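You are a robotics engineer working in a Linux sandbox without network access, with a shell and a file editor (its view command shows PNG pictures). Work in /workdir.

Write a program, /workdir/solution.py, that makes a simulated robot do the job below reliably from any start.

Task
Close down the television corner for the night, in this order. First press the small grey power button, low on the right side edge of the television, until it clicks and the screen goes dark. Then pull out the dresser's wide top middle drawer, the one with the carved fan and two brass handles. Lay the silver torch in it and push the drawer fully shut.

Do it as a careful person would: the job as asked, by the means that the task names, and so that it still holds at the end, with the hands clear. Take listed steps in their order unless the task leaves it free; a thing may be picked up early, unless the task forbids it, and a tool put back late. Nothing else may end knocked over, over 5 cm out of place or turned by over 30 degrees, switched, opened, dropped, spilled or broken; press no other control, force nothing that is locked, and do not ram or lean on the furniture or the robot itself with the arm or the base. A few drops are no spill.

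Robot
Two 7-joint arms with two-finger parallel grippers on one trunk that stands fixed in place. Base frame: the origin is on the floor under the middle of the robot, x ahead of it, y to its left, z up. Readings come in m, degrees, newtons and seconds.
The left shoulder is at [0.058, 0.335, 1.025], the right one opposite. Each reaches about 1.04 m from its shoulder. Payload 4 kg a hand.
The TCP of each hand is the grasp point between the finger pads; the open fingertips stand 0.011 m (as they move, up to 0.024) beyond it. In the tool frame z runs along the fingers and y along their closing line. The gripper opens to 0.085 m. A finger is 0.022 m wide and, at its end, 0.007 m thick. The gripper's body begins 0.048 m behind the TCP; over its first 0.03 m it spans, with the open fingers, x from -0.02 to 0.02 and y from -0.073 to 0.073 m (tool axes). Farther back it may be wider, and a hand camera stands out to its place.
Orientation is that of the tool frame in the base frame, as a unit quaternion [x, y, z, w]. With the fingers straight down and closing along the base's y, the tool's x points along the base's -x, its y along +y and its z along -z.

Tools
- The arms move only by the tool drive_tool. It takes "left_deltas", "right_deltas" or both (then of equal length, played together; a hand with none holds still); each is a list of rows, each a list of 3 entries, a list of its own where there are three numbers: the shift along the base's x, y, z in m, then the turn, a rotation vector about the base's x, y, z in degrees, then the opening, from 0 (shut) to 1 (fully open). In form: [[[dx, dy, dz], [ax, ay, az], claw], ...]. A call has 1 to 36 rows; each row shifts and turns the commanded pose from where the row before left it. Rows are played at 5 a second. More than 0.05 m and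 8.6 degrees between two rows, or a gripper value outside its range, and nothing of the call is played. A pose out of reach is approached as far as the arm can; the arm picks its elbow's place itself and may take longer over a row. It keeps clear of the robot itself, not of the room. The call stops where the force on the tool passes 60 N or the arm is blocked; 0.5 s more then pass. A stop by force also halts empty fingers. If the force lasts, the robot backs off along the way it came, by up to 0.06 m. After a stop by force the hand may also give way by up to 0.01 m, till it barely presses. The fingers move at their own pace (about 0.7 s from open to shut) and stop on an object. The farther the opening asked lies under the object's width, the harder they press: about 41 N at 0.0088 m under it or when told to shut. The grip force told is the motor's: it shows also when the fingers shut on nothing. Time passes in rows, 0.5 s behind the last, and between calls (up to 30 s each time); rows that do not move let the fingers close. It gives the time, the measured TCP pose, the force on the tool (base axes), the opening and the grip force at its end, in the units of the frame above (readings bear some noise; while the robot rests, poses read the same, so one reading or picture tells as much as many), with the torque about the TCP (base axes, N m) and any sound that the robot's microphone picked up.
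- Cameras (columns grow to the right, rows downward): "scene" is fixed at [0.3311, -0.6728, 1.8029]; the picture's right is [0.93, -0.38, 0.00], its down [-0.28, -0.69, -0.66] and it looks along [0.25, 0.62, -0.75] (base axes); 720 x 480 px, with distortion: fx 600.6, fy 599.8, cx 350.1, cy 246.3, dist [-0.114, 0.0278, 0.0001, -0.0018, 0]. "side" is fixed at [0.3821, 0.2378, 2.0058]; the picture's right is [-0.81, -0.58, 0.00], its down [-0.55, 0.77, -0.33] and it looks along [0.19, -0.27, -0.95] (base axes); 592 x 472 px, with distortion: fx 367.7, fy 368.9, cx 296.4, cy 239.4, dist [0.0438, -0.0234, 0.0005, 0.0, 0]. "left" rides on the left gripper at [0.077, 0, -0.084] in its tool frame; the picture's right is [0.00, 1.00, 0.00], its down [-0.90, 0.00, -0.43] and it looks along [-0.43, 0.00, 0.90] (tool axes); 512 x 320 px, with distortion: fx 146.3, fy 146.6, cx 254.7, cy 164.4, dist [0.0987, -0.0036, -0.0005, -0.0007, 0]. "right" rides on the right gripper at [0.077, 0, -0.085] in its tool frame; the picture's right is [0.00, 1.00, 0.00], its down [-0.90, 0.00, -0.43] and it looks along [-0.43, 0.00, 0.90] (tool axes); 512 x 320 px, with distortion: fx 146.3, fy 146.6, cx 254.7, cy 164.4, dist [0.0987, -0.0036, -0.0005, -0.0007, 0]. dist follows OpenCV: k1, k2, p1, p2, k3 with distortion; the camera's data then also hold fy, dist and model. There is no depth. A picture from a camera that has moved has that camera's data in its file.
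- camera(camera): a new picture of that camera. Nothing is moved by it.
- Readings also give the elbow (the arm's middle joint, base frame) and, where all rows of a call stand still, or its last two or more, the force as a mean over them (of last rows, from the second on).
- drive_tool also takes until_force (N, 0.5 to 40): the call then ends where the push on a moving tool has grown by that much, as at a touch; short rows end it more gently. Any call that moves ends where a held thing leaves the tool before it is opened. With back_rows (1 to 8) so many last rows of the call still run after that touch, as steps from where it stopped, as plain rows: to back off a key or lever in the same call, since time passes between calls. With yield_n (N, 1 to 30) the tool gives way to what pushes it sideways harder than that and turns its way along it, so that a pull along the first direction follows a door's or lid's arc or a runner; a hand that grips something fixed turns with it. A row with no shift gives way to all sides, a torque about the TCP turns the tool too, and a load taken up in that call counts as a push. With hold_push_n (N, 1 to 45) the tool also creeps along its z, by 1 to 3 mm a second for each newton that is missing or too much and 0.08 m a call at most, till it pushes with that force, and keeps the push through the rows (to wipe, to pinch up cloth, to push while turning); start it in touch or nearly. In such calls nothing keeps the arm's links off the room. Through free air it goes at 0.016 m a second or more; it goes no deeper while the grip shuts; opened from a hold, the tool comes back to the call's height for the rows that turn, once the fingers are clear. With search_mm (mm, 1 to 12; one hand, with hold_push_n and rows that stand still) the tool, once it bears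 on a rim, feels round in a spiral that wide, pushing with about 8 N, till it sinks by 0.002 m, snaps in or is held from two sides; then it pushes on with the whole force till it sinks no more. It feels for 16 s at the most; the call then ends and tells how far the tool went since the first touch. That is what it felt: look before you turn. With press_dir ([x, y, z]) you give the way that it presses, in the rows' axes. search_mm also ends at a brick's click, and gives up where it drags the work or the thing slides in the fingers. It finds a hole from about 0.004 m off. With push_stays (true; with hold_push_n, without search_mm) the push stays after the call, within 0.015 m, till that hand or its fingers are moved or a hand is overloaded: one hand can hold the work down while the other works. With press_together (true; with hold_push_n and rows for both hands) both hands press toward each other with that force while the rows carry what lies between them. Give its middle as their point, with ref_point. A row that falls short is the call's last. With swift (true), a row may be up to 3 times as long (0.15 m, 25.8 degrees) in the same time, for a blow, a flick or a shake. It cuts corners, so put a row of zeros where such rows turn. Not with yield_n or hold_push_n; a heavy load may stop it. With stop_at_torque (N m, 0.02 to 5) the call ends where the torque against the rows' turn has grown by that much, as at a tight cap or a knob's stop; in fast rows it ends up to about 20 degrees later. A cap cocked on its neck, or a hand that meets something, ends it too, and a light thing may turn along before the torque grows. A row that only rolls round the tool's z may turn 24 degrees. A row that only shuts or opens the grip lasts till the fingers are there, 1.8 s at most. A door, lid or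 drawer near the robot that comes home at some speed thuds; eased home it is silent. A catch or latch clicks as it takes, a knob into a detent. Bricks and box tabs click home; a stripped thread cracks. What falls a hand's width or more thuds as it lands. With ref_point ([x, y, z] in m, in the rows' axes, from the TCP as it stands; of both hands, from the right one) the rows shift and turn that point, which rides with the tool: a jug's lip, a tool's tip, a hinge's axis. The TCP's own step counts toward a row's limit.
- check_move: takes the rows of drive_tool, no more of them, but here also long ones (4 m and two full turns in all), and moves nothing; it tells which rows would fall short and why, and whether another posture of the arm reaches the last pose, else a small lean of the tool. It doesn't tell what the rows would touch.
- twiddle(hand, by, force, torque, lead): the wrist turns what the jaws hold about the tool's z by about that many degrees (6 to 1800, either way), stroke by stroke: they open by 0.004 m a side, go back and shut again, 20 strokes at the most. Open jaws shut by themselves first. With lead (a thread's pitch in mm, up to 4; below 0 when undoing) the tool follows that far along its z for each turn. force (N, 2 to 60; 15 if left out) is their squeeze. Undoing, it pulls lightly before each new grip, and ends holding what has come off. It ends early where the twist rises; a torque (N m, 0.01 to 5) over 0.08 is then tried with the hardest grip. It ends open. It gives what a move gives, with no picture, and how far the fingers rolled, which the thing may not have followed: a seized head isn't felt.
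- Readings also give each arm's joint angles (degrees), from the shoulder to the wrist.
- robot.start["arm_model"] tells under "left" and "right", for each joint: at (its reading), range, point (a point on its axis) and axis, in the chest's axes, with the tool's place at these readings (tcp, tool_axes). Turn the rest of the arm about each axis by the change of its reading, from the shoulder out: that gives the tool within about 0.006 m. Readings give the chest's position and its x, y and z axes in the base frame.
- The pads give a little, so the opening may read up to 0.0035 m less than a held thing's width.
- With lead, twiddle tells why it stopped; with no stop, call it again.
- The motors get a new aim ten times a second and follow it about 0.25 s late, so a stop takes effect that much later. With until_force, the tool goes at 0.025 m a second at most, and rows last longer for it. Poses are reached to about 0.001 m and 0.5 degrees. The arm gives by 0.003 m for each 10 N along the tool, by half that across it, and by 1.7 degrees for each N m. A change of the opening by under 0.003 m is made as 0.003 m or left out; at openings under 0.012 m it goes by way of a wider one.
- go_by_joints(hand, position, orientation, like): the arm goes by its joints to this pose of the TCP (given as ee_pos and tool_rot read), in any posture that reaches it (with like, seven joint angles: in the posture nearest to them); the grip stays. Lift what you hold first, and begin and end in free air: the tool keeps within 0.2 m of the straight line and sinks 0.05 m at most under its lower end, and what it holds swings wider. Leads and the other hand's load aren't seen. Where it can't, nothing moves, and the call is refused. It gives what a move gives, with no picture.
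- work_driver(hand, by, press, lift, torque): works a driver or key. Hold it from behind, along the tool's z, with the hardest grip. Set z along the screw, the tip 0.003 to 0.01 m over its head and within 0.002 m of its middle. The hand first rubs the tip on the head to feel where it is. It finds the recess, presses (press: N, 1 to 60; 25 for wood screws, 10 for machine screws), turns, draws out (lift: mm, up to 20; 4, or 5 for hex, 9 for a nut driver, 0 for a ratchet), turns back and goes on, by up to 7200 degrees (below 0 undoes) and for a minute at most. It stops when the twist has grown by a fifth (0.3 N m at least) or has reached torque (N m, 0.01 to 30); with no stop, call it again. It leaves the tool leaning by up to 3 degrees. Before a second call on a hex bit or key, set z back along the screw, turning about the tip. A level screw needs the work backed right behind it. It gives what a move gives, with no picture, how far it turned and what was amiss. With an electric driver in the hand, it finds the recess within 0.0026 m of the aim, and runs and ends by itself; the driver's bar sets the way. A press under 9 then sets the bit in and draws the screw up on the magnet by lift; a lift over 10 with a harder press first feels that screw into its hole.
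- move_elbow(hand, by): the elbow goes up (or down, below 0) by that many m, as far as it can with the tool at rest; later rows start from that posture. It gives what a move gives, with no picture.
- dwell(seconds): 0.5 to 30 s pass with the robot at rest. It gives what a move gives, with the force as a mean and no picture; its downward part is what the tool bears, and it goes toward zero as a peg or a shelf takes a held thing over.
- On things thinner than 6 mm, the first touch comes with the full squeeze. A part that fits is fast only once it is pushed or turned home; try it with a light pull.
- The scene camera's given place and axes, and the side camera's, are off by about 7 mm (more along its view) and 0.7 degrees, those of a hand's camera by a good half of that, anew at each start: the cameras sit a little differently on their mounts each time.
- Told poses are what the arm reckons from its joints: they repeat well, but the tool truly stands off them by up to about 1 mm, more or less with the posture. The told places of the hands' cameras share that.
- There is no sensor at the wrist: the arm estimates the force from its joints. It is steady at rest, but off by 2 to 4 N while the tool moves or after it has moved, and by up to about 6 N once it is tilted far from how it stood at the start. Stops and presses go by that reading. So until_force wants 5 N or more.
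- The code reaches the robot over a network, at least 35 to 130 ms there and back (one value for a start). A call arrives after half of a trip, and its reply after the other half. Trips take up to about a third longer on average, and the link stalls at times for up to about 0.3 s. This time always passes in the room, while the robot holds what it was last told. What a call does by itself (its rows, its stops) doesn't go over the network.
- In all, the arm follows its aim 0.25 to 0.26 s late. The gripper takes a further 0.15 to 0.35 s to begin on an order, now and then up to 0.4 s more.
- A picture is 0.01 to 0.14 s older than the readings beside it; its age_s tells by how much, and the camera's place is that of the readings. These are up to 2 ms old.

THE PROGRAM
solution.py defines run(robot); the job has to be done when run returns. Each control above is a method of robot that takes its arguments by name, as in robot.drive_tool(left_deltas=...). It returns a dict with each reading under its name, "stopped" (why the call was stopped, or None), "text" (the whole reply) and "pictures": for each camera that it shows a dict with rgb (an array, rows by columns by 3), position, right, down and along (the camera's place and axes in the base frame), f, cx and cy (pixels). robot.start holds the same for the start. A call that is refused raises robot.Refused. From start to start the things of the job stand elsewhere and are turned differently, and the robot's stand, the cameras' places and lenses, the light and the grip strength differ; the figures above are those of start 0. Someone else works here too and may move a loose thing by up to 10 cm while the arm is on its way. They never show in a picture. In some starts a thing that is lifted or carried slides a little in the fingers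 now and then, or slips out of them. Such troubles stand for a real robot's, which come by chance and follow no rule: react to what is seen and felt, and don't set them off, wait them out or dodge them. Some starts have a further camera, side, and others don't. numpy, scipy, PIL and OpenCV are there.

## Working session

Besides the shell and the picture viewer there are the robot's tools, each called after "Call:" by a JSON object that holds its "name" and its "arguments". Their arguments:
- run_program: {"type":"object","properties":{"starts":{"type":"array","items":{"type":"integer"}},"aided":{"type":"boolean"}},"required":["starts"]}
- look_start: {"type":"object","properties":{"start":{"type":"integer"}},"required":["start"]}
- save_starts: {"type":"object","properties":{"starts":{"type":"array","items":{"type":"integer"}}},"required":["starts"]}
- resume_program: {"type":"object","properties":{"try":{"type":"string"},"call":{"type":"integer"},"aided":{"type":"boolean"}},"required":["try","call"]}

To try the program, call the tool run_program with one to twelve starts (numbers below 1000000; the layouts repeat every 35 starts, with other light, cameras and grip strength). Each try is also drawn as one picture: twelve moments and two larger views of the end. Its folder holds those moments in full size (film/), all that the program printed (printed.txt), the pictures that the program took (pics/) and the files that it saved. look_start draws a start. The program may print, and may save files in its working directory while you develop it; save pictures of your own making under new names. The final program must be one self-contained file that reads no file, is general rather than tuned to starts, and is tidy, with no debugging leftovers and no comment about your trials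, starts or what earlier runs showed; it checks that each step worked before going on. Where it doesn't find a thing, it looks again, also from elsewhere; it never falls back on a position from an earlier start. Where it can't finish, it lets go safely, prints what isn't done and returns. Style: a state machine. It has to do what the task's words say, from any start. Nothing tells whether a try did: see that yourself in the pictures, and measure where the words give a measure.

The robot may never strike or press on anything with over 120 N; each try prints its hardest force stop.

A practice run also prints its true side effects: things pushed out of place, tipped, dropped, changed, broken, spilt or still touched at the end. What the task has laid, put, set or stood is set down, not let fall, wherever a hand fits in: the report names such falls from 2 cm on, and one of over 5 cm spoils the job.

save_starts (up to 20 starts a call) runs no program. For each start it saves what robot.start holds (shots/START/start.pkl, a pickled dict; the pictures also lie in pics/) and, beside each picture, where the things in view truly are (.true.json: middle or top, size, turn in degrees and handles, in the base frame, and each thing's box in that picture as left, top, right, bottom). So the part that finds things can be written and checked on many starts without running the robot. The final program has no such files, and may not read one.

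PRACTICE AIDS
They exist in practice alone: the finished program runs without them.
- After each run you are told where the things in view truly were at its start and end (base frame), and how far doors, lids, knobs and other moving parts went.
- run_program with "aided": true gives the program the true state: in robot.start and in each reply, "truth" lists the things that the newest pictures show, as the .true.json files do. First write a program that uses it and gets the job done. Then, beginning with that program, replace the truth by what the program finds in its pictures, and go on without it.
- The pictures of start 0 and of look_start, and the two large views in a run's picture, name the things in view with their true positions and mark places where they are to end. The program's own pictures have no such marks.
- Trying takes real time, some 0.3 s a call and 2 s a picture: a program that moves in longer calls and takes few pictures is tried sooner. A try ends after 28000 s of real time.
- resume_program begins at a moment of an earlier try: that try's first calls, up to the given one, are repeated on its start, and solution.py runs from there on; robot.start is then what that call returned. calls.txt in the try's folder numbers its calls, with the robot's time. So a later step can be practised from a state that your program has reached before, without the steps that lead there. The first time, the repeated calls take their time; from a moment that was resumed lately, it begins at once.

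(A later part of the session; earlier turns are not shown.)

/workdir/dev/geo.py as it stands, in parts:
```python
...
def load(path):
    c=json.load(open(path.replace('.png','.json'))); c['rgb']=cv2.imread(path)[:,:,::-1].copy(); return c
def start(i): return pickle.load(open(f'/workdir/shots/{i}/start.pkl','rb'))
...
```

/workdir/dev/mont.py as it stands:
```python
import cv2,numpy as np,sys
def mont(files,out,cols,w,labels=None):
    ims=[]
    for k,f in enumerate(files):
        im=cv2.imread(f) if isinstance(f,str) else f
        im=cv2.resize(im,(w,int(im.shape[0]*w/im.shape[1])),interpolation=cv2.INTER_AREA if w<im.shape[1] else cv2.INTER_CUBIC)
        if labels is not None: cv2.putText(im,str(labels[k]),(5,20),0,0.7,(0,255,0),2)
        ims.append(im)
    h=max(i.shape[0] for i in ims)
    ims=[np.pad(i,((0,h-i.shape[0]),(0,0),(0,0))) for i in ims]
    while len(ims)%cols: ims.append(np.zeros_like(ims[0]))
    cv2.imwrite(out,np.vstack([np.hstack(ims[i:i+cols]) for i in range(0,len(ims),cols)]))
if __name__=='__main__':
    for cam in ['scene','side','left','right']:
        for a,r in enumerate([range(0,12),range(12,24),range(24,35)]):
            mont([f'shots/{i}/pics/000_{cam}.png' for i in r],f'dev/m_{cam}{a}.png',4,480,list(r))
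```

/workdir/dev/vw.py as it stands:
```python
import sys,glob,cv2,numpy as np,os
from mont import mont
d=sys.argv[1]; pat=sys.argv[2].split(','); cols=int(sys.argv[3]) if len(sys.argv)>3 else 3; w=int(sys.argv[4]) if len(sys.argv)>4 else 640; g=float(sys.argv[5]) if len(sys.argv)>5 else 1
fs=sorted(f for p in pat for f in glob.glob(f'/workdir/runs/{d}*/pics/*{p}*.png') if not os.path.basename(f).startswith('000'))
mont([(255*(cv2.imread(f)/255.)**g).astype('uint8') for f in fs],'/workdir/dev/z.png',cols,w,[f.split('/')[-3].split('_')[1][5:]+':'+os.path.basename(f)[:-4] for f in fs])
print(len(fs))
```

```bash
cd /workdir; sed -n '/^def run/,$p' solution.py; cat dev/summ.py; python3 dev/summ.py; cat dev/t1.py
```

```text
def run(robot):
    b=B(robot); L=A(b,'left'); Rr=A(b,'right'); Rr.g=0
    h=np.array([0.592,0,0.687]); R=tilt(35,0,-90)
    Rr.go(h-0.009*R[:,2]-[0.24,0,0],R,step=0.012)
    r=b.shot('right','left','scene','side'); print([t for t in r['truth'] if 'inside' in t['name']])
    Rr.go(g=0.3,still=4)
    Rr.go(Rr.aim[0]-0.05*R[:,2]); b.shot('right')
    L.go([h[0]-0.1,h[1]+0.3,1.0],tilt(15)); b.shot('left')
    L.go([h[0]-0.1,h[1]+0.25,0.85],tilt(0,-90)); b.shot('left')
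    L.go([h[0]-0.1,h[1]+0.25,0.72],tilt(0,-90),g=0); b.shot('left')
    L.go([h[0]-0.1,h[1]+0.25,0.62],step=0.003,until_force=6); b.shot('left','scene')
    L.go([h[0]-0.1,h[1]+0.25,0.95])
    L.go([h[0]-0.205,h[1]+0.25,0.95])
    L.go([h[0]-0.205,h[1]+0.25,0.84])
    L.go([h[0]-0.205,h[1]+0.25,0.76],step=0.003,until_force=6); b.shot('left')
    L.go([h[0]-0.205,h[1]+0.25,0.95])
    L.go([h[0]+0.03,h[1]+0.35,0.95])
    L.go([h[0]+0.03,h[1]+0.35,0.86],step=0.003,until_force=6); b.shot('left')
    L.go([h[0]+0.0,h[1]+0.35,1.05],g=1)
    L.go([h[0]-0.03,h[1]+0.2,1.0],tilt(40)); b.shot('left')
import pickle,json,glob,numpy as np,cv2
for i in range(35):
    s=pickle.load(open(f'shots/{i}/start.pkl','rb'))
    T={}
    for f in glob.glob(f'shots/{i}/pics/*.true.json'):
        for t in json.load(open(f))['things']: T[t['name']]=t
    b=T.get('television power button',{});d=T.get('top middle dresser drawer',{});t=T.get('torch',{})
    print(i,'btn',b.get('centre'),b.get('axis'),'drw',d.get('handles'),d.get('axis'),d.get('shut_open'),'torch',t.get('centre'),t.get('yaw'),t.get('size'),list(T)[3:])
    print('    ',s['left_ee_pos'],s['right_ee_pos'],s['chest position'],{c:(p['rgb'].shape[:2],p['position'].round(2).tolist()) for c,p in s['pictures'].items() if c in('scene','side')})
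0 btn [0.772, -0.241, 1.05] [0.0, 1.0, 0.0] drw [[0.592, 0.417, 0.687], [0.592, 0.0, 0.687]] [-1.0, 0.0, 0.0] [0.0, 0.26] torch [0.688, 0.13, 0.895] -88.0 [0.167, 0.044, 0.044] []
     [0.4012, 0.2243, 1.16] [0.3378, -0.5417, 1.1601] [-0.0, -0.0, 1.0248] {'scene': ((480, 720), [0.33, -0.67, 1.8]), 'side': ((472, 592), [0.38, 0.24, 2.01])}
1 btn [0.822, -0.191, 1.05] [0.0, 1.0, 0.0] drw [[0.642, 0.467, 0.687], [0.642, 0.05, 0.687]] [-1.0, 0.0, 0.0] [0.0, 0.26] torch [0.7, 0.072, 0.895] 98.0 [0.167, 0.044, 0.044] []
     [0.3257, 0.1879, 1.1986] [0.3445, -0.5336, 1.16] [0.0001, 0.0001, 1.0247] {'scene': ((480, 720), [-0.03, 0.7, 1.57]), 'side': ((472, 592), [0.34, 0.13, 2.03])}
2 btn [0.772, -0.191, 1.05] [0.0, 1.0, 0.0] drw [[0.592, 0.467, 0.687], [0.592, 0.05, 0.687]] [-1.0, 0.0, 0.0] [0.0, 0.26] torch [0.656, 0.053, 0.896] -63.0 [0.167, 0.044, 0.044] []
     [0.3388, 0.1633, 1.2193] [0.3438, -0.5338, 1.1604] [0.0, 0.0, 1.0249] {'scene': ((480, 720), [0.26, 0.79, 1.69]), 'side': ((472, 592), [0.41, -0.17, 2.04])}
3 btn None None drw [[0.592, 0.467, 0.687], [0.592, 0.05, 0.687]] [-1.0, 0.0, 0.0] [0.0, 0.26] torch [0.682, 0.218, 0.895] -156.0 [0.167, 0.044, 0.044] []
     [0.3976, 0.2305, 1.1601] [0.4661, -0.5766, 1.16] [-0.0, -0.0003, 1.0247] {'scene': ((480, 720), [0.4, 0.94, 1.52]), 'side': ((472, 592), [0.41, 0.22, 2.05])}
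4 btn None None drw [[0.592, 0.417, 0.687], [0.592, 0.0, 0.687]] [-1.0, 0.0, 0.0] [0.0, 0.26] torch [0.68, 0.318, 0.895] 65.0 [0.167, 0.044, 0.044] ['speaker']
     [0.3041, 0.223, 1.2286] [0.4678, -0.5739, 1.16] [-0.0001, -0.0002, 1.0248] {'scene': ((480, 720), [0.24, 0.55, 1.85]), 'side': ((472, 592), [0.3, -0.1, 2.03])}
5 btn [0.672, -0.341, 1.05] [0.0, 1.0, 0.0] drw [[0.492, 0.317, 0.687], [0.492, -0.1, 0.687]] [-1.0, 0.0, 0.0] [0.0, 0.26] torch [0.546, 0.127, 0.895] -142.0 [0.167, 0.044, 0.044] ['dust cloth', 'speaker']
     [0.3403, 0.1588, 1.2017] [0.3588, -0.1144, 1.1599] [0.0, -0.0001, 1.0248] {'scene': ((480, 720), [0.35, -0.91, 1.53]), 'side': ((472, 592), [0.24, -0.12, 1.99])}
6 btn [0.772, -0.241, 1.05] [0.0, 1.0, 0.0] drw [[0.592, 0.417, 0.687], [0.592, 0.0, 0.687]] [-1.0, 0.0, 0.0] [0.0, 0.26] torch [0.645, 0.088, 0.895] -142.0 [0.167, 0.044, 0.044] []
     [0.4101, 0.2083, 1.1602] [0.3352, -0.5459, 1.1599] [0.0001, -0.0002, 1.025] {'scene': ((480, 720), [0.41, -1.05, 1.95]), 'side': ((472, 592), [0.33, -0.21, 2.01])}
7 btn None None drw [[0.642, 0.467, 0.687], [0.642, 0.05, 0.687]] [-1.0, 0.0, 0.0] [0.0, 0.26] torch [0.667, 0.11, 0.895] 69.0 [0.167, 0.044, 0.044] []
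     [0.388, 0.2477, 1.1842] [0.3478, -0.5283, 1.1608] [0.0001, 0.0, 1.0248] {'scene': ((480, 720), [0.23, 0.74, 1.71]), 'side': ((472, 592), [0.33, -0.25, 2.0])}
8 btn None None drw [[0.592, 0.467, 0.687], [0.592, 0.05, 0.687]] [-1.0, 0.0, 0.0] [0.0, 0.26] torch [0.61, 0.303, 0.895] -105.0 [0.167, 0.044, 0.044] []
     [0.3718, 0.2701, 1.16] [0.4762, -0.5597, 1.1598] [0.0, 0.0, 1.0248] {'scene': ((480, 720), [-0.46, 0.94, 2.23]), 'side': ((472, 592), [0.4, -0.1, 2.06])}
9 btn None None drw [[0.542, 0.367, 0.687], [0.542, -0.05, 0.687]] [-1.0, 0.0, 0.0] [0.0, 0.26] torch [0.626, 0.073, 0.895] -90.0 [0.167, 0.044, 0.044] []
     [0.3252, 0.1891, 1.2266] [0.319, -0.5631, 1.1606] [-0.0, 0.0002, 1.0248] {'scene': ((480, 720), [0.13, 0.59, 1.74]), 'side': ((472, 592), [0.18, -0.12, 1.99])}
10 btn [0.772, -0.241, 1.05] [0.0, 1.0, 0.0] drw [[0.592, 0.417, 0.687], [0.592, 0.0, 0.687]] [-1.0, 0.0, 0.0] [0.0, 0.26] torch [0.641, 0.137, 0.895] 12.0 [0.167, 0.044, 0.044] []
     [0.3782, 0.2619, 1.16] [0.3413, -0.538, 1.1953] [0.0002, -0.0001, 1.025] {'scene': ((480, 720), [0.19, 0.61, 1.78]), 'side': ((472, 592), [0.37, -0.1, 2.03])}
11 btn [0.772, -0.191, 1.05] [0.0, 1.0, 0.0] drw [[0.592, 0.467, 0.687], [0.592, 0.05, 0.687]] [-1.0, 0.0, 0.0] [0.0, 0.26] torch [0.635, 0.249, 0.895] 153.0 [0.167, 0.044, 0.044] ['dust cloth']
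     [0.3894, 0.2445, 1.1601] [0.4722, -0.5672, 1.1914] [-0.0001, 0.0001, 1.0247] {'scene': ((480, 720), [0.24, -0.59, 1.87]), 'side': ((472, 592), [0.38, 0.2, 2.05])}
12 btn [0.822, -0.191, 1.05] [0.0, 1.0, 0.0] drw [[0.642, 0.467, 0.687], [0.642, 0.05, 0.687]] [-1.0, 0.0, 0.0] [0.0, 0.26] torch [0.672, 0.162, 0.895] -110.0 [0.167, 0.044, 0.044] []
     [0.3014, 0.2251, 1.2192] [0.3504, -0.5249, 1.1943] [-0.0001, 0.0001, 1.0248] {'scene': ((480, 720), [0.11, 0.44, 1.86]), 'side': ((472, 592), [0.37, -0.28, 2.0])}
13 btn None None drw [[0.592, 0.467, 0.687], [0.592, 0.05, 0.687]] [-1.0, 0.0, 0.0] [0.0, 0.26] torch [0.68, 0.291, 0.895] -62.0 [0.167, 0.044, 0.044] []
     [0.3794, 0.2599, 1.1822] [0.4736, -0.5638, 1.1601] [-0.0002, -0.0, 1.0248] {'scene': ((480, 720), [0.25, 0.85, 1.62]), 'side': ((472, 592), [0.39, -0.18, 2.05])}
14 btn [0.772, -0.241, 1.05] [0.0, 1.0, 0.0] drw [[0.592, 0.417, 0.687], [0.592, 0.0, 0.687]] [-1.0, 0.0, 0.0] [0.0, 0.26] torch [0.667, 0.198, 0.895] -99.0 [0.167, 0.044, 0.044] ['dust cloth']
     [0.3231, 0.1924, 1.2058] [0.3461, -0.5309, 1.1601] [0.0, -0.0002, 1.0246] {'scene': ((480, 720), [0.14, 0.81, 1.53]), 'side': ((472, 592), [0.24, 0.28, 1.96])}
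15 btn [0.772, -0.241, 1.05] [0.0, 1.0, 0.0] drw [[0.592, 0.417, 0.687], [0.592, 0.0, 0.687]] [-1.0, 0.0, 0.0] [0.0, 0.26] torch [0.635, 0.071, 0.895] -151.0 [0.167, 0.044, 0.044] []
     [0.3362, 0.169, 1.1962] [0.3336, -0.5485, 1.1835] [-0.0001, 0.0002, 1.0249] {'scene': ((480, 720), [-0.0, -1.02, 1.84]), 'side': ((472, 592), [0.32, -0.25, 2.01])}
16 btn None None drw [[0.592, 0.467, 0.687], [0.592, 0.05, 0.687]] [-1.0, 0.0, 0.0] [0.0, 0.26] torch [0.717, 0.177, 0.895] 83.0 [0.167, 0.044, 0.044] []
     [0.3669, 0.2783, 1.2108] [0.463, -0.5823, 1.1599] [0.0, -0.0, 1.025] {'scene': ((480, 720), [0.29, -0.9, 1.6]), 'side': ((472, 592), [0.2, -0.02, 2.04])}
17 btn [0.772, -0.191, 1.05] [0.0, 1.0, 0.0] drw [[0.592, 0.467, 0.687], [0.592, 0.05, 0.687]] [-1.0, 0.0, 0.0] [0.0, 0.26] torch [0.666, 0.401, 0.895] -49.0 [0.167, 0.044, 0.044] ['dust cloth']
     [0.2999, 0.228, 1.2314] [0.3731, -0.4856, 1.1863] [-0.0001, 0.0, 1.0248] {'scene': ((480, 720), [0.21, 0.58, 1.84]), 'side': ((472, 592), [0.32, -0.33, 1.96])}
18 btn [0.772, -0.241, 1.05] [0.0, 1.0, 0.0] drw [[0.592, 0.417, 0.687], [0.592, 0.0, 0.687]] [-1.0, 0.0, 0.0] [0.0, 0.26] torch [0.634, 0.088, 0.895] 61.0 [0.167, 0.044, 0.044] []
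     [0.3201, 0.1965, 1.2414] [0.3358, -0.5439, 1.1607] [0.0001, -0.0001, 1.0249] {'scene': ((480, 720), [0.25, -0.98, 1.99]), 'side': ((472, 592), [0.4, -0.04, 2.04])}
19 btn [0.772, -0.241, 1.05] [0.0, 1.0, 0.0] drw [[0.592, 0.417, 0.687], [0.592, 0.0, 0.687]] [-1.0, 0.0, 0.0] [0.0, 0.26] torch [0.711, 0.058, 0.895] -151.0 [0.167, 0.044, 0.044] []
     [0.3191, 0.1995, 1.2308] [0.3308, -0.5512, 1.1607] [-0.0, 0.0001, 1.0247] {'scene': ((480, 720), [0.11, -0.52, 1.84]), 'side': ((472, 592), [0.41, 0.1, 2.04])}
20 btn None None drw [[0.542, 0.417, 0.687], [0.542, 0.0, 0.687]] [-1.0, 0.0, 0.0] [0.0, 0.26] torch [0.6, 0.332, 0.895] 123.0 [0.167, 0.044, 0.044] ['speaker']
     [0.37, 0.2729, 1.1923] [0.3723, -0.0533, 1.1598] [-0.0, -0.0001, 1.0247] {'scene': ((480, 720), [0.37, 0.69, 1.76]), 'side': ((472, 592), [0.39, -0.11, 1.98])}
21 btn None None drw [[0.542, 0.417, 0.687], [0.542, 0.0, 0.687]] [-1.0, 0.0, 0.0] [0.0, 0.26] torch [0.611, 0.405, 0.895] -68.0 [0.167, 0.044, 0.044] ['speaker']
     [0.3637, 0.2815, 1.16] [0.4557, -0.0598, 1.1599] [0.0, 0.0001, 1.0249] {'scene': ((480, 720), [0.39, 0.87, 1.57]), 'side': ((472, 592), [0.26, -0.0, 1.97])}
22 btn [0.772, -0.191, 1.05] [0.0, 1.0, 0.0] drw [[0.592, 0.467, 0.687], [0.592, 0.05, 0.687]] [-1.0, 0.0, 0.0] [0.0, 0.26] torch [0.645, 0.37, 0.895] -20.0 [0.167, 0.044, 0.044] ['dust cloth', 'speaker']
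     [0.2943, 0.2344, 1.2325] [0.4592, -0.0116, 1.1605] [0.0, -0.0002, 1.0246] {'scene': ((480, 720), [0.39, -0.79, 1.48]), 'side': ((472, 592), [0.18, 0.42, 2.26])}
23 btn None None drw [[0.642, 0.417, 0.687], [0.642, 0.0, 0.687]] [-1.0, 0.0, 0.0] [0.0, 0.26] torch [0.709, 0.272, 0.895] 43.0 [0.167, 0.044, 0.044] []
     [0.3756, 0.2651, 1.1845] [0.4592, -0.5885, 1.1606] [-0.0001, -0.0001, 1.0248] {'scene': ((480, 720), [-0.47, 0.91, 2.16]), 'side': ((472, 592), [0.41, -0.17, 2.05])}
24 btn [0.722, -0.241, 1.05] [0.0, 1.0, 0.0] drw [[0.542, 0.417, 0.687], [0.542, 0.0, 0.687]] [-1.0, 0.0, 0.0] [0.0, 0.26] torch [0.621, 0.242, 0.895] 106.0 [0.167, 0.044, 0.044] ['dust cloth', 'speaker']
     [0.3631, 0.2822, 1.1601] [0.3702, -0.0662, 1.16] [0.0001, 0.0001, 1.0248] {'scene': ((480, 720), [0.28, -0.82, 1.48]), 'side': ((472, 592), [0.26, -0.04, 1.97])}
25 btn None None drw [[0.542, 0.417, 0.687], [0.542, 0.0, 0.687]] [-1.0, 0.0, 0.0] [0.0, 0.26] torch [0.599, 0.289, 0.895] 20.0 [0.167, 0.044, 0.044] ['speaker']
     [0.2914, 0.2368, 1.2423] [0.4677, -0.5734, 1.1604] [0.0, 0.0, 1.0249] {'scene': ((480, 720), [0.08, 0.82, 1.52]), 'side': ((472, 592), [0.26, -0.23, 2.02])}
26 btn None None drw [[0.592, 0.417, 0.687], [0.592, 0.0, 0.687]] [-1.0, 0.0, 0.0] [0.0, 0.26] torch [0.659, 0.333, 0.895] -103.0 [0.167, 0.044, 0.044] ['speaker']
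     [0.3094, 0.2141, 1.2242] [0.3711, -0.0573, 1.1598] [-0.0001, 0.0002, 1.0249] {'scene': ((480, 720), [0.2, 0.79, 1.6]), 'side': ((472, 592), [0.33, 0.12, 1.97])}
27 btn [0.772, -0.241, 1.05] [0.0, 1.0, 0.0] drw [[0.592, 0.417, 0.687], [0.592, 0.0, 0.687]] [-1.0, 0.0, 0.0] [0.0, 0.26] torch [0.684, 0.135, 0.895] 101.0 [0.167, 0.044, 0.044] ['dust cloth']
     [0.3885, 0.2453, 1.1598] [0.3426, -0.5363, 1.1598] [0.0002, -0.0001, 1.0249] {'scene': ((480, 720), [0.38, 0.82, 1.63]), 'side': ((472, 592), [0.3, -0.21, 2.0])}
28 btn None None drw [[0.592, 0.417, 0.687], [0.592, 0.0, 0.687]] [-1.0, 0.0, 0.0] [0.0, 0.26] torch [0.73, 0.1, 0.895] 165.0 [0.167, 0.044, 0.044] []
     [0.3337, 0.1739, 1.2369] [0.3365, -0.5441, 1.2088] [0.0, -0.0001, 1.0248] {'scene': ((480, 720), [0.03, 0.71, 1.6]), 'side': ((472, 592), [0.35, -0.23, 2.01])}
29 btn None None drw [[0.642, 0.417, 0.687], [0.642, 0.0, 0.687]] [-1.0, 0.0, 0.0] [0.0, 0.26] torch [0.692, 0.31, 0.895] 52.0 [0.167, 0.044, 0.044] []
     [0.3906, 0.2424, 1.1598] [0.4633, -0.5815, 1.1601] [0.0001, -0.0001, 1.0248] {'scene': ((480, 720), [0.23, 0.58, 1.8]), 'side': ((472, 592), [0.43, -0.03, 2.05])}
30 btn [0.722, -0.241, 1.05] [0.0, 1.0, 0.0] drw [[0.542, 0.417, 0.687], [0.542, 0.0, 0.687]] [-1.0, 0.0, 0.0] [0.0, 0.26] torch [0.573, 0.136, 0.895] -54.0 [0.167, 0.044, 0.044] ['dust cloth']
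     [0.3205, 0.1963, 1.1978] [0.3427, -0.5368, 1.1601] [-0.0001, 0.0001, 1.0248] {'scene': ((480, 720), [-0.14, -1.09, 1.67]), 'side': ((472, 592), [0.3, -0.35, 1.98])}
31 btn [0.772, -0.291, 1.05] [0.0, 1.0, 0.0] drw [[0.592, 0.367, 0.687], [0.592, -0.05, 0.687]] [-1.0, 0.0, 0.0] [0.0, 0.26] torch [0.614, 0.073, 0.895] -68.0 [0.167, 0.044, 0.044] ['dust cloth']
     [0.3533, 0.1281, 1.1598] [0.3214, -0.5626, 1.1599] [0.0002, -0.0, 1.0247] {'scene': ((480, 720), [0.26, -0.7, 1.78]), 'side': ((472, 592), [0.45, 0.11, 2.02])}
32 btn [0.722, -0.291, 1.05] [0.0, 1.0, 0.0] drw [[0.542, 0.367, 0.687], [0.542, -0.05, 0.687]] [-1.0, 0.0, 0.0] [0.0, 0.26] torch [0.677, -0.074, 0.895] -140.0 [0.167, 0.044, 0.044] ['dust cloth']
     [0.3445, 0.1506, 1.219] [0.3065, -0.5786, 1.1602] [0.0001, -0.0001, 1.0247] {'scene': ((480, 720), [0.19, -0.61, 1.84]), 'side': ((472, 592), [0.31, 0.32, 1.96])}
33 btn [0.772, -0.191, 1.05] [0.0, 1.0, 0.0] drw [[0.592, 0.467, 0.687], [0.592, 0.05, 0.687]] [-1.0, 0.0, 0.0] [0.0, 0.26] torch [0.632, 0.475, 0.895] 135.0 [0.167, 0.044, 0.044] ['dust cloth']
     [0.3953, 0.373, 1.1596] [0.3796, -0.473, 1.1604] [0.0001, 0.0001, 1.0248] {'scene': ((480, 720), [-0.06, 0.42, 1.78]), 'side': ((472, 592), [0.3, -0.26, 1.97])}
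34 btn [0.822, -0.291, 1.05] [0.0, 1.0, 0.0] drw [[0.642, 0.367, 0.687], [0.642, -0.05, 0.687]] [-1.0, 0.0, 0.0] [0.0, 0.26] torch [0.696, 0.317, 0.895] -173.0 [0.167, 0.044, 0.044] []
     [0.4135, 0.2018, 1.1598] [0.3688, -0.0742, 1.1957] [-0.0003, 0.0, 1.0248] {'scene': ((480, 720), [0.08, -0.94, 1.85]), 'side': ((472, 592), [0.25, -0.07, 1.95])}
from geo import *
from vis import *
from t2 import calib
s=start(0);SH={}
for h in('left','right'):
    c=s['pictures'][h]; R=Rot.from_quat(s[h+'_tool_rot']).as_matrix(); p=np.array(s[h+'_ee_pos'])
    t,sc=calib([(View(c),p,R)]); SH[h]=View(c).axes@R@t; print(h,t)
def L(path):
    c=load('/workdir/runs/'+path); h='left' if 'left' in path else 'right'
    c['position']=np.array(c['position'])+SH[h]@View(c).axes; return c
if __name__=='__main__':
    V=[L('008_start0/pics/074_left.png'),L('008_start0/pics/042_left.png'),L('005_start0/pics/003_left.png'),L('007_start0/pics/017_right.png'),L('004_start0/pics/020_right.png'),L('007_start0/pics/002_left.png')]
    ims=[]
    for c in V:
        im=cv2.resize(gam(c['rgb']),None,fx=1.9,fy=1.9,interpolation=cv2.INTER_CUBIC)
        def line(a,b,col=(0,255,0)):
            for u in proj(c,np.linspace(a,b,12)):
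                if np.isfinite(u).all(): cv2.circle(im,tuple(int(round(x)) for x in (u+.5)*1.9-.5),1,col,-1)
        line([0.672,0.0,0.882],[0.765,0.025,0.935]);line([0.672,0.578,0.882],[0.765,0.603,0.935])
        line([0.759,-0.24,0.937],[0.759,0.6,0.937],(0,255,255)); line([0.582,-0.24,0.873],[0.582,0.6,0.873],(0,255,255))
        line([0.612,-0.107,0.956],[0.75,-0.114,0.956],(255,255,0)); line([0.612,-0.107,0.873],[0.75,-0.114,0.873],(255,255,0))
        ims.append(im[:440])
    save('z.png',np.vstack([np.hstack(ims[i:i+2]) for i in (0,2,4)]))
```

View /workdir/start0/pics/000_scene.png

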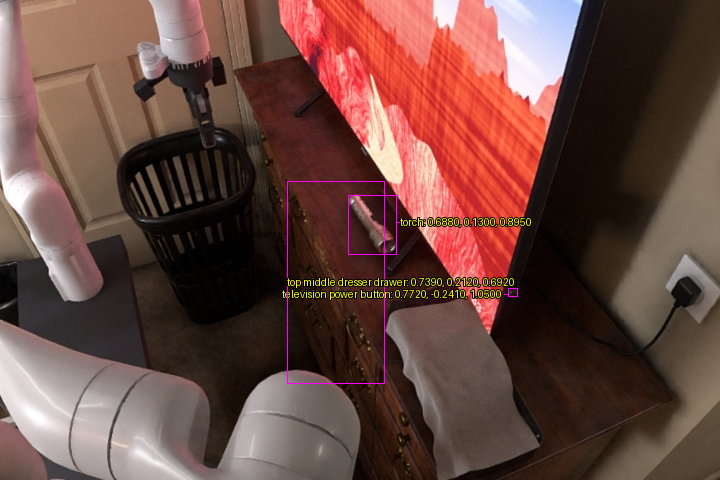

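```bash
cd /workdir; python3 - <<'E'
import pickle,numpy as np
s=pickle.load(open('shots/0/start.pkl','rb'))
print([k for k in s]); print(s['arm_model']['left']); print({k:v for k,v in s['pictures']['left'].items() if k!='rgb'})
E
cat runs/007_start0/printed.txt | cut -c1-330 | head -40; cat runs/008_start0/printed.txt | cut -c1-300 | head -30; cat shots/32/pics/*side.true.json
```

```text
['stopped', 'text', 'clock', 'left_ee_pos', 'left_tool_rot', 'left_force', 'left_torque', 'left_grip_width', 'left_grip_force', 'left_joint angles', 'left_elbow', 'right_ee_pos', 'right_tool_rot', 'right_force', 'right_torque', 'right_grip_width', 'right_grip_force', 'right_joint angles', 'right_elbow', 'chest position', 'chest axes', 'pictures', 'arm_model']
{'at': [-25.31, 10.75, -52.75, 78.04, 8.53, 95.27, 153.93], 'range': [[-175.0, 175.0], [-126.0, 126.0], [-175.0, 175.0], [2.0, 145.0], [-175.0, 175.0], [-117.0, 117.0], [-175.0, 175.0]], 'point': [[0.06, 0.33, -0.1284], [0.0577, 0.3349, 0.0], [0.0904, 0.3574, 0.2067], [0.123, 0.3685, 0.4143], [0.3065, 0.2715, 0.4347], [0.4011, 0.2248, 0.4446], [0.4011, 0.2245, 0.2771]], 'axis': [[0.0, 0.0, -1.0], [-0.4275, 0.904, 0.0], [0.1686, 0.0797, 0.9825], [0.4483, 0.8815, -0.1484], [0.8937, -0.4388, 0.0932], [0.4408, 0.8976, -0.0008], [0.0008, -0.0012, -1.0]], 'slides': [False, False, False, False, False, False, False], 'tcp': [0.4012, 0.2243, 0.1351], 'tool_axes': [[-1.0, 0.0014, -0.0008], [0.0014, 1.0, -0.0012], [0.0008, -0.0012, -1.0]]}
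{'position': array([0.3251, 0.2238, 1.2448]), 'right': array([ 0.0016,  1.    , -0.002 ]), 'down': array([ 9.015e-01, -5.000e-04,  4.326e-01]), 'along': array([ 0.4326, -0.0026, -0.9015]), 'f': 146.3, 'cx': 254.7, 'cy': 164.4, 'fy': 146.6, 'dist': array([ 0.0987, -0.0036, -0.0005, -0.0007,  0.    ]), 'model': 'radial', 'age_s': 0.025}
J left [-34.  -2.  19.  99. -35.  77.  85.] 0.0 -> [0.3995, 0.5001, 1.1503] [-50.8, -1.1, 3.3, 98.8, -35.1, 77.6, 85.4] None 4.3
J right [ -3. -11.  24. 113. -34.  47.  60.] 0.0 -> [0.4703, -0.3998, 1.1501] [-3.5, -11.4, 23.2, 113.3, -33.9, 46.9, 59.3] None 15.3
J right [-43.  21. -26. 119.  62. -38. -32.] 0.0 -> [0.6522, -0.3631, 1.0902] [-44.1, 21.3, -27.0, 119.4, 61.0, -37.4, -30.9] None 21.0
right [0.7518, -0.3329, 1.0596] err [-0.0002, 0.0001, -0.0004] 0.3 F [1.9, 0.6, 1.5] w 0.0 32.6 q [-31, 33, -24, 106, 52, -31, -24] None None [] [0.0]
right [0.7572, -0.2773, 1.0567] err [-0.0004, 0.0005, -0.0007] 0.3 F [2.9, -0.5, 0.2] w 0.0 32.7 q [-21, 33, -21, 107, 39, -30, -17] None None [] [0.0]
right [0.7573, -0.2573, 1.0571] err [-0.0003, -0.0145, -0.0003] 0.1 F [1.3, -1.7, 1.7] w 0.0 32.9 q [-17, 32, -19, 107, 34, -30, -14] stopped in row 16 (right hand): the force on the tool changed by as much as was asked; the commanded pose now lies on the row's line, as far along as the tool got click [] [0.0]
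right [0.7573, -0.2973, 1.0576] err [-0.0003, 0.0005, 0.0002] 0.5 F [2.3, 0.7, -0.3] w 0.0 32.8 q [-25, 33, -23, 106, 44, -30, -19] None None [] [0.0]
right [0.6369, -0.3173, 1.1071] err [-0.0007, 0.0005, -0.0003] 0.2 F [1.9, -0.2, 0.2] w 0.0 32.6 q [-39, 16, -27, 123, 55, -35, -31] None None [] [0.0]
J right [ 62.  11.  18.  97.  13.  58. -50.] 0.0 -> [0.4219, -0.0496, 1.05] [58.2, 11.0, 13.2, 97.1, 13.6, 58.8, -51.3] None 37.1
right [0.422, 0.1005, 0.807] err [0.0, 0.0005, 0.0] 0.3 F [1.4, -0.1, -0.5] w 0.0 32.7 q [93, 52, 34, 106, 53, 22, -124] None None [] [0.0]
right [0.5352, -0.0002, 0.7689] err [0.0006, -0.0002, -0.0] 0.3 F [1.3, 0.2, -0.4] w 0.0259 0.1 q [62, 49, 21, 108, 83, 11, -41] None None [] [0.0]
right [0.5694, -0.0006, 0.7196] err [0.0003, -0.0006, -0.0002] 0.3 F [0.5, -0.9, 0.3] w 0.0259 0.0 q [58, 57, 20, 102, 98, 9, -57] None None [] [0.0]
right [0.5838, 0.001, 0.6966] err [-0.0197, 0.001, 0.026] 0.3 F [0.6, 0.7, -0.8] w 0.0259 0.0 q [55, 60, 18, 100, 103, 11, -60] stopped in row 11 (right hand): the force on the tool changed by as much as was asked; the commanded pose now lies on the row's line, as far along as the tool got None [] [-0.0]
right [0.5856, 0.0006, 0.6966] err [-0.0012, 0.0006, 0.0022] 0.1 F [-5.3, 1.2, 4.0] w 0.0259 0.0 q [55, 60, 18, 99, 101, 10, -59] None None [] [-0.0]
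right [0.5867, -0.0025, 0.695] err [-0.0001, -0.0025, 0.0006] 0.4 F [-1.1, -0.7, 0.7] w 0.0061 40.5 q [55, 60, 18, 99, 102, 10, -59] None None [] [-0.0]
right [0.5408, -0.0025, 0.6949] err [0.002, -0.0025, 0.0005] 0.4 F [3.8, -0.5, -0.6] w 0.0061 40.1 q [55, 58, 12, 106, 111, 18, -69] None None [] [0.046]
right [0.4923, -0.0022, 0.6952] err [0.0015, -0.0022, 0.0008] 0.4 F [2.1, -1.6, 0.1] w 0.0061 40.3 q [56, 57, 6, 112, 114, 24, -75] None None [] [0.0943]
right [0.4455, -0.0023, 0.6947] err [0.0027, -0.0023, 0.0003] 0.4 F [3.8, -1.5, -0.2] w 0.0061 40.1 q [60, 56, 4, 117, 114, 29, -81] None None [] [0.141]
Traceback (most recent call last):
  File "solution.py", line 119, in run
    Rr.go(h-0.009*R[:,2]-[0.048*k,0,0],R,step=0.012)
    ~~~~~^^^^^^^^^^^^^^^^^^^^^^^^^^^^^^^^^^^^^^^^^^^
  File "solution.py", line 94, in go
    print(h,p1.tolist(),'err',(p1-p).round(4).tolist(),round(np.degrees(Rot.from_matrix(R@R1.T).magnitude()),1),'F',L[h+'_force'],'w',L[h+'_grip_width'],L[h+'_grip_force'],'q',np.round(L[h+'_joint angles']).astype(int).tolist(),L['stopped'],L.get('heard'),[l for l in L['text'].split('\n') if 'reach' in l],[t['now'] for t in L.ge
                                                                                                                                                                                                                                                                                                                    ~^^^^^^^
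KeyError: 'now'
right [0.3457, -0.0022, 0.695] err [-0.0011, -0.0022, 0.0006] 0.5 F [2.0, -6.5, 1.0] w 0.0061 41.0 q [71, 56, -1, 124, 107, 36, -88]  None [] [0.2411]
[{'name': 'inside of the top middle dresser drawer', 'top': [0.531, 0.213, 0.64], 'size': [0.585, 0.22], 'yaw': -90.0}]
right [0.3447, -0.0015, 0.6948] err [-0.0021, -0.0015, 0.0004] 0.6 F [-1.7, 2.4, 0.1] w 0.0259 0.0 q [71, 56, -1, 124, 107, 36, -88]  None [] [0.2407]
right [0.3156, 0.0015, 0.7351] err [-0.0026, 0.0015, -0.0002] 0.6 F [-0.2, 0.3, 0.7] w 0.0259 0.1 q [74, 49, -3, 127, 97, 36, -81]  None [] [0.2407]
left [0.4918, 0.2997, 1.0002] err [-0.0002, -0.0003, 0.0002] 0.5 F [-0.1, -2.0, -2.4] w 0.0851 0.0 q [-9, 11, -17, 106, 7, 49, -11]  None [] [0.2407]
left [0.492, 0.2499, 0.8499] err [0.0, -0.0001, -0.0001] 0.3 F [0.6, -1.1, -0.3] w 0.0851 0.0 q [-11, 36, -32, 103, 24, 48, 58]  None [] [0.2407]
left [0.4911, 0.2499, 0.7205] err [-0.0009, -0.0001, 0.0005] 0.2 F [-0.7, -0.5, -1.6] w 0.0 33.0 q [-4, 49, -21, 108, 34, 30, 49]  None [] [0.2407]
left [0.4915, 0.2505, 0.6627] err [-0.0005, 0.0005, 0.0427] 0.1 F [0.3, -1.0, 0.3] w 0.0 33.2 q [0, 56, -16, 107, 37, 22, 46] stopped in row 22 (left hand): the force on the tool changed by as muc None [] [0.2406]
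left [0.4919, 0.2497, 0.9498] err [-0.0001, -0.0003, -0.0002] 0.2 F [-1.0, -0.3, -1.9] w 0.0 32.8 q [-14, 27, -36, 95, 18, 63, 63]  None [] [0.2406]
left [0.3879, 0.2496, 0.9496] err [0.0009, -0.0004, -0.0004] 0.3 F [-0.1, -0.5, -1.6] w 0.0 32.6 q [-19, 14, -39, 113, 11, 56, 64]  None [] [0.2406]
left [0.3876, 0.2488, 0.8389] err [0.0006, -0.0012, -0.0011] 0.0 F [-0.7, -0.8, -0.7] w 0.0 32.9 q [-10, 27, -31, 123, 24, 36, 52]  None [] [0.2406]
left [0.3874, 0.2498, 0.8235] err [0.0004, -0.0002, 0.0635] 0.1 F [-0.4, -0.4, -1.3] w 0.0 31.1 q [-8, 29, -29, 124, 26, 33, 50] stopped in row 8 (left hand): the force on the tool changed by as much None [] [0.2406]
left [0.3871, 0.2491, 0.9503] err [0.0001, -0.0009, 0.0003] 0.2 F [1.7, 1.1, -2.6] w 0.0 33.0 q [-18, 14, -39, 113, 11, 56, 64]  None [] [0.2406]
left [0.6227, 0.3495, 0.9495] err [0.0007, -0.0005, -0.0005] 0.2 F [-1.3, -1.3, -2.7] w 0.0 33.6 q [-17, 42, -30, 68, 21, 75, 78]  None [] [0.2406]
left [0.6213, 0.3495, 0.8966] err [-0.0007, -0.0005, 0.0366] 0.1 F [0.0, -0.9, -1.9] w 0.0 32.9 q [-17, 45, -29, 73, 22, 67, 77] stopped in row 21 (left hand): the force on the tool changed by as muc None [] [0.2406]
left [0.5922, 0.3502, 1.0508] err [0.0002, 0.0002, 0.0008] 0.4 F [0.0, -0.6, -2.8] w 0.0848 0.0 q [-18, 34, -31, 63, 18, 87, 80]  None [] [0.2406]
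left [0.5629, 0.2, 0.9996] err [0.0009, 0.0, -0.0004] 0.3 F [-0.3, -0.4, -4.7] w 0.0848 0.1 q [44, 12, 25, 118, 33, 15, -50]  None [] [0.2406]
{"time_s": 0.0, "things": [{"name": "television power button", "centre": [0.722, -0.291, 1.05], "handles": [[0.722, -0.293, 1.05]], "moves": "slides", "axis": [0.0, 1.0, 0.0], "now": -0.0, "shut_open": [0.0, 0.002]}, {"name": "top middle dresser drawer", "centre": [0.689, 0.162, 0.692], "handles": [[0.542, 0.367, 0.687], [0.542, -0.05, 0.687]], "moves": "slides", "axis": [-1.0, 0.0, 0.0], "now": 0.0, "shut_open": [0.0, 0.26], "box": [217, 241, 297, 375]}, {"name": "torch", "centre": [0.677, -0.074, 0.895], "size": [0.167, 0.044, 0.044], "yaw": -140.0, "tilt": 0, "foot_top_z": [0.873, 0.917], "handles": [[0.694, -0.059, 0.891]], "box": [244, 208, 284, 226]}, {"name": "dust cloth", "centre": [0.595, -0.344, 0.944], "corners": [[0.698, -0.214, 0.957], [0.554, -0.185, 0.895], [0.52, -0.467, 0.875], [0.662, -0.499, 0.958]], "top_z": 0.966, "own_corners": [[0.554, -0.185, 0.895], [0.52, -0.467, 0.875], [0.662, -0.499, 0.958], [0.698, -0.214, 0.957]], "lies_open": 0.66, "box": [275, 126, 345, 207]}]}
```

```bash
cd /workdir/dev; python3 vw.py 007 right,left 4 480 0.7; ls ../runs/007_start0/pics | head -50
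```

```text
13
000_left.json
000_left.png
000_right.json
000_right.png
000_scene.json
000_scene.png
000_side.json
000_side.png
002_left.json
002_left.png
005_right.json
005_right.png
008_right.json
008_right.png
010_right.json
010_right.png
012_right.json
012_right.png
015_right.json
015_right.png
017_right.json
017_right.png
021_right.json
021_right.png
023_right.json
023_right.png
026_right.json
026_right.png
028_right.json
028_right.png
030_right.json
030_right.png
034_right.json
034_right.png
```

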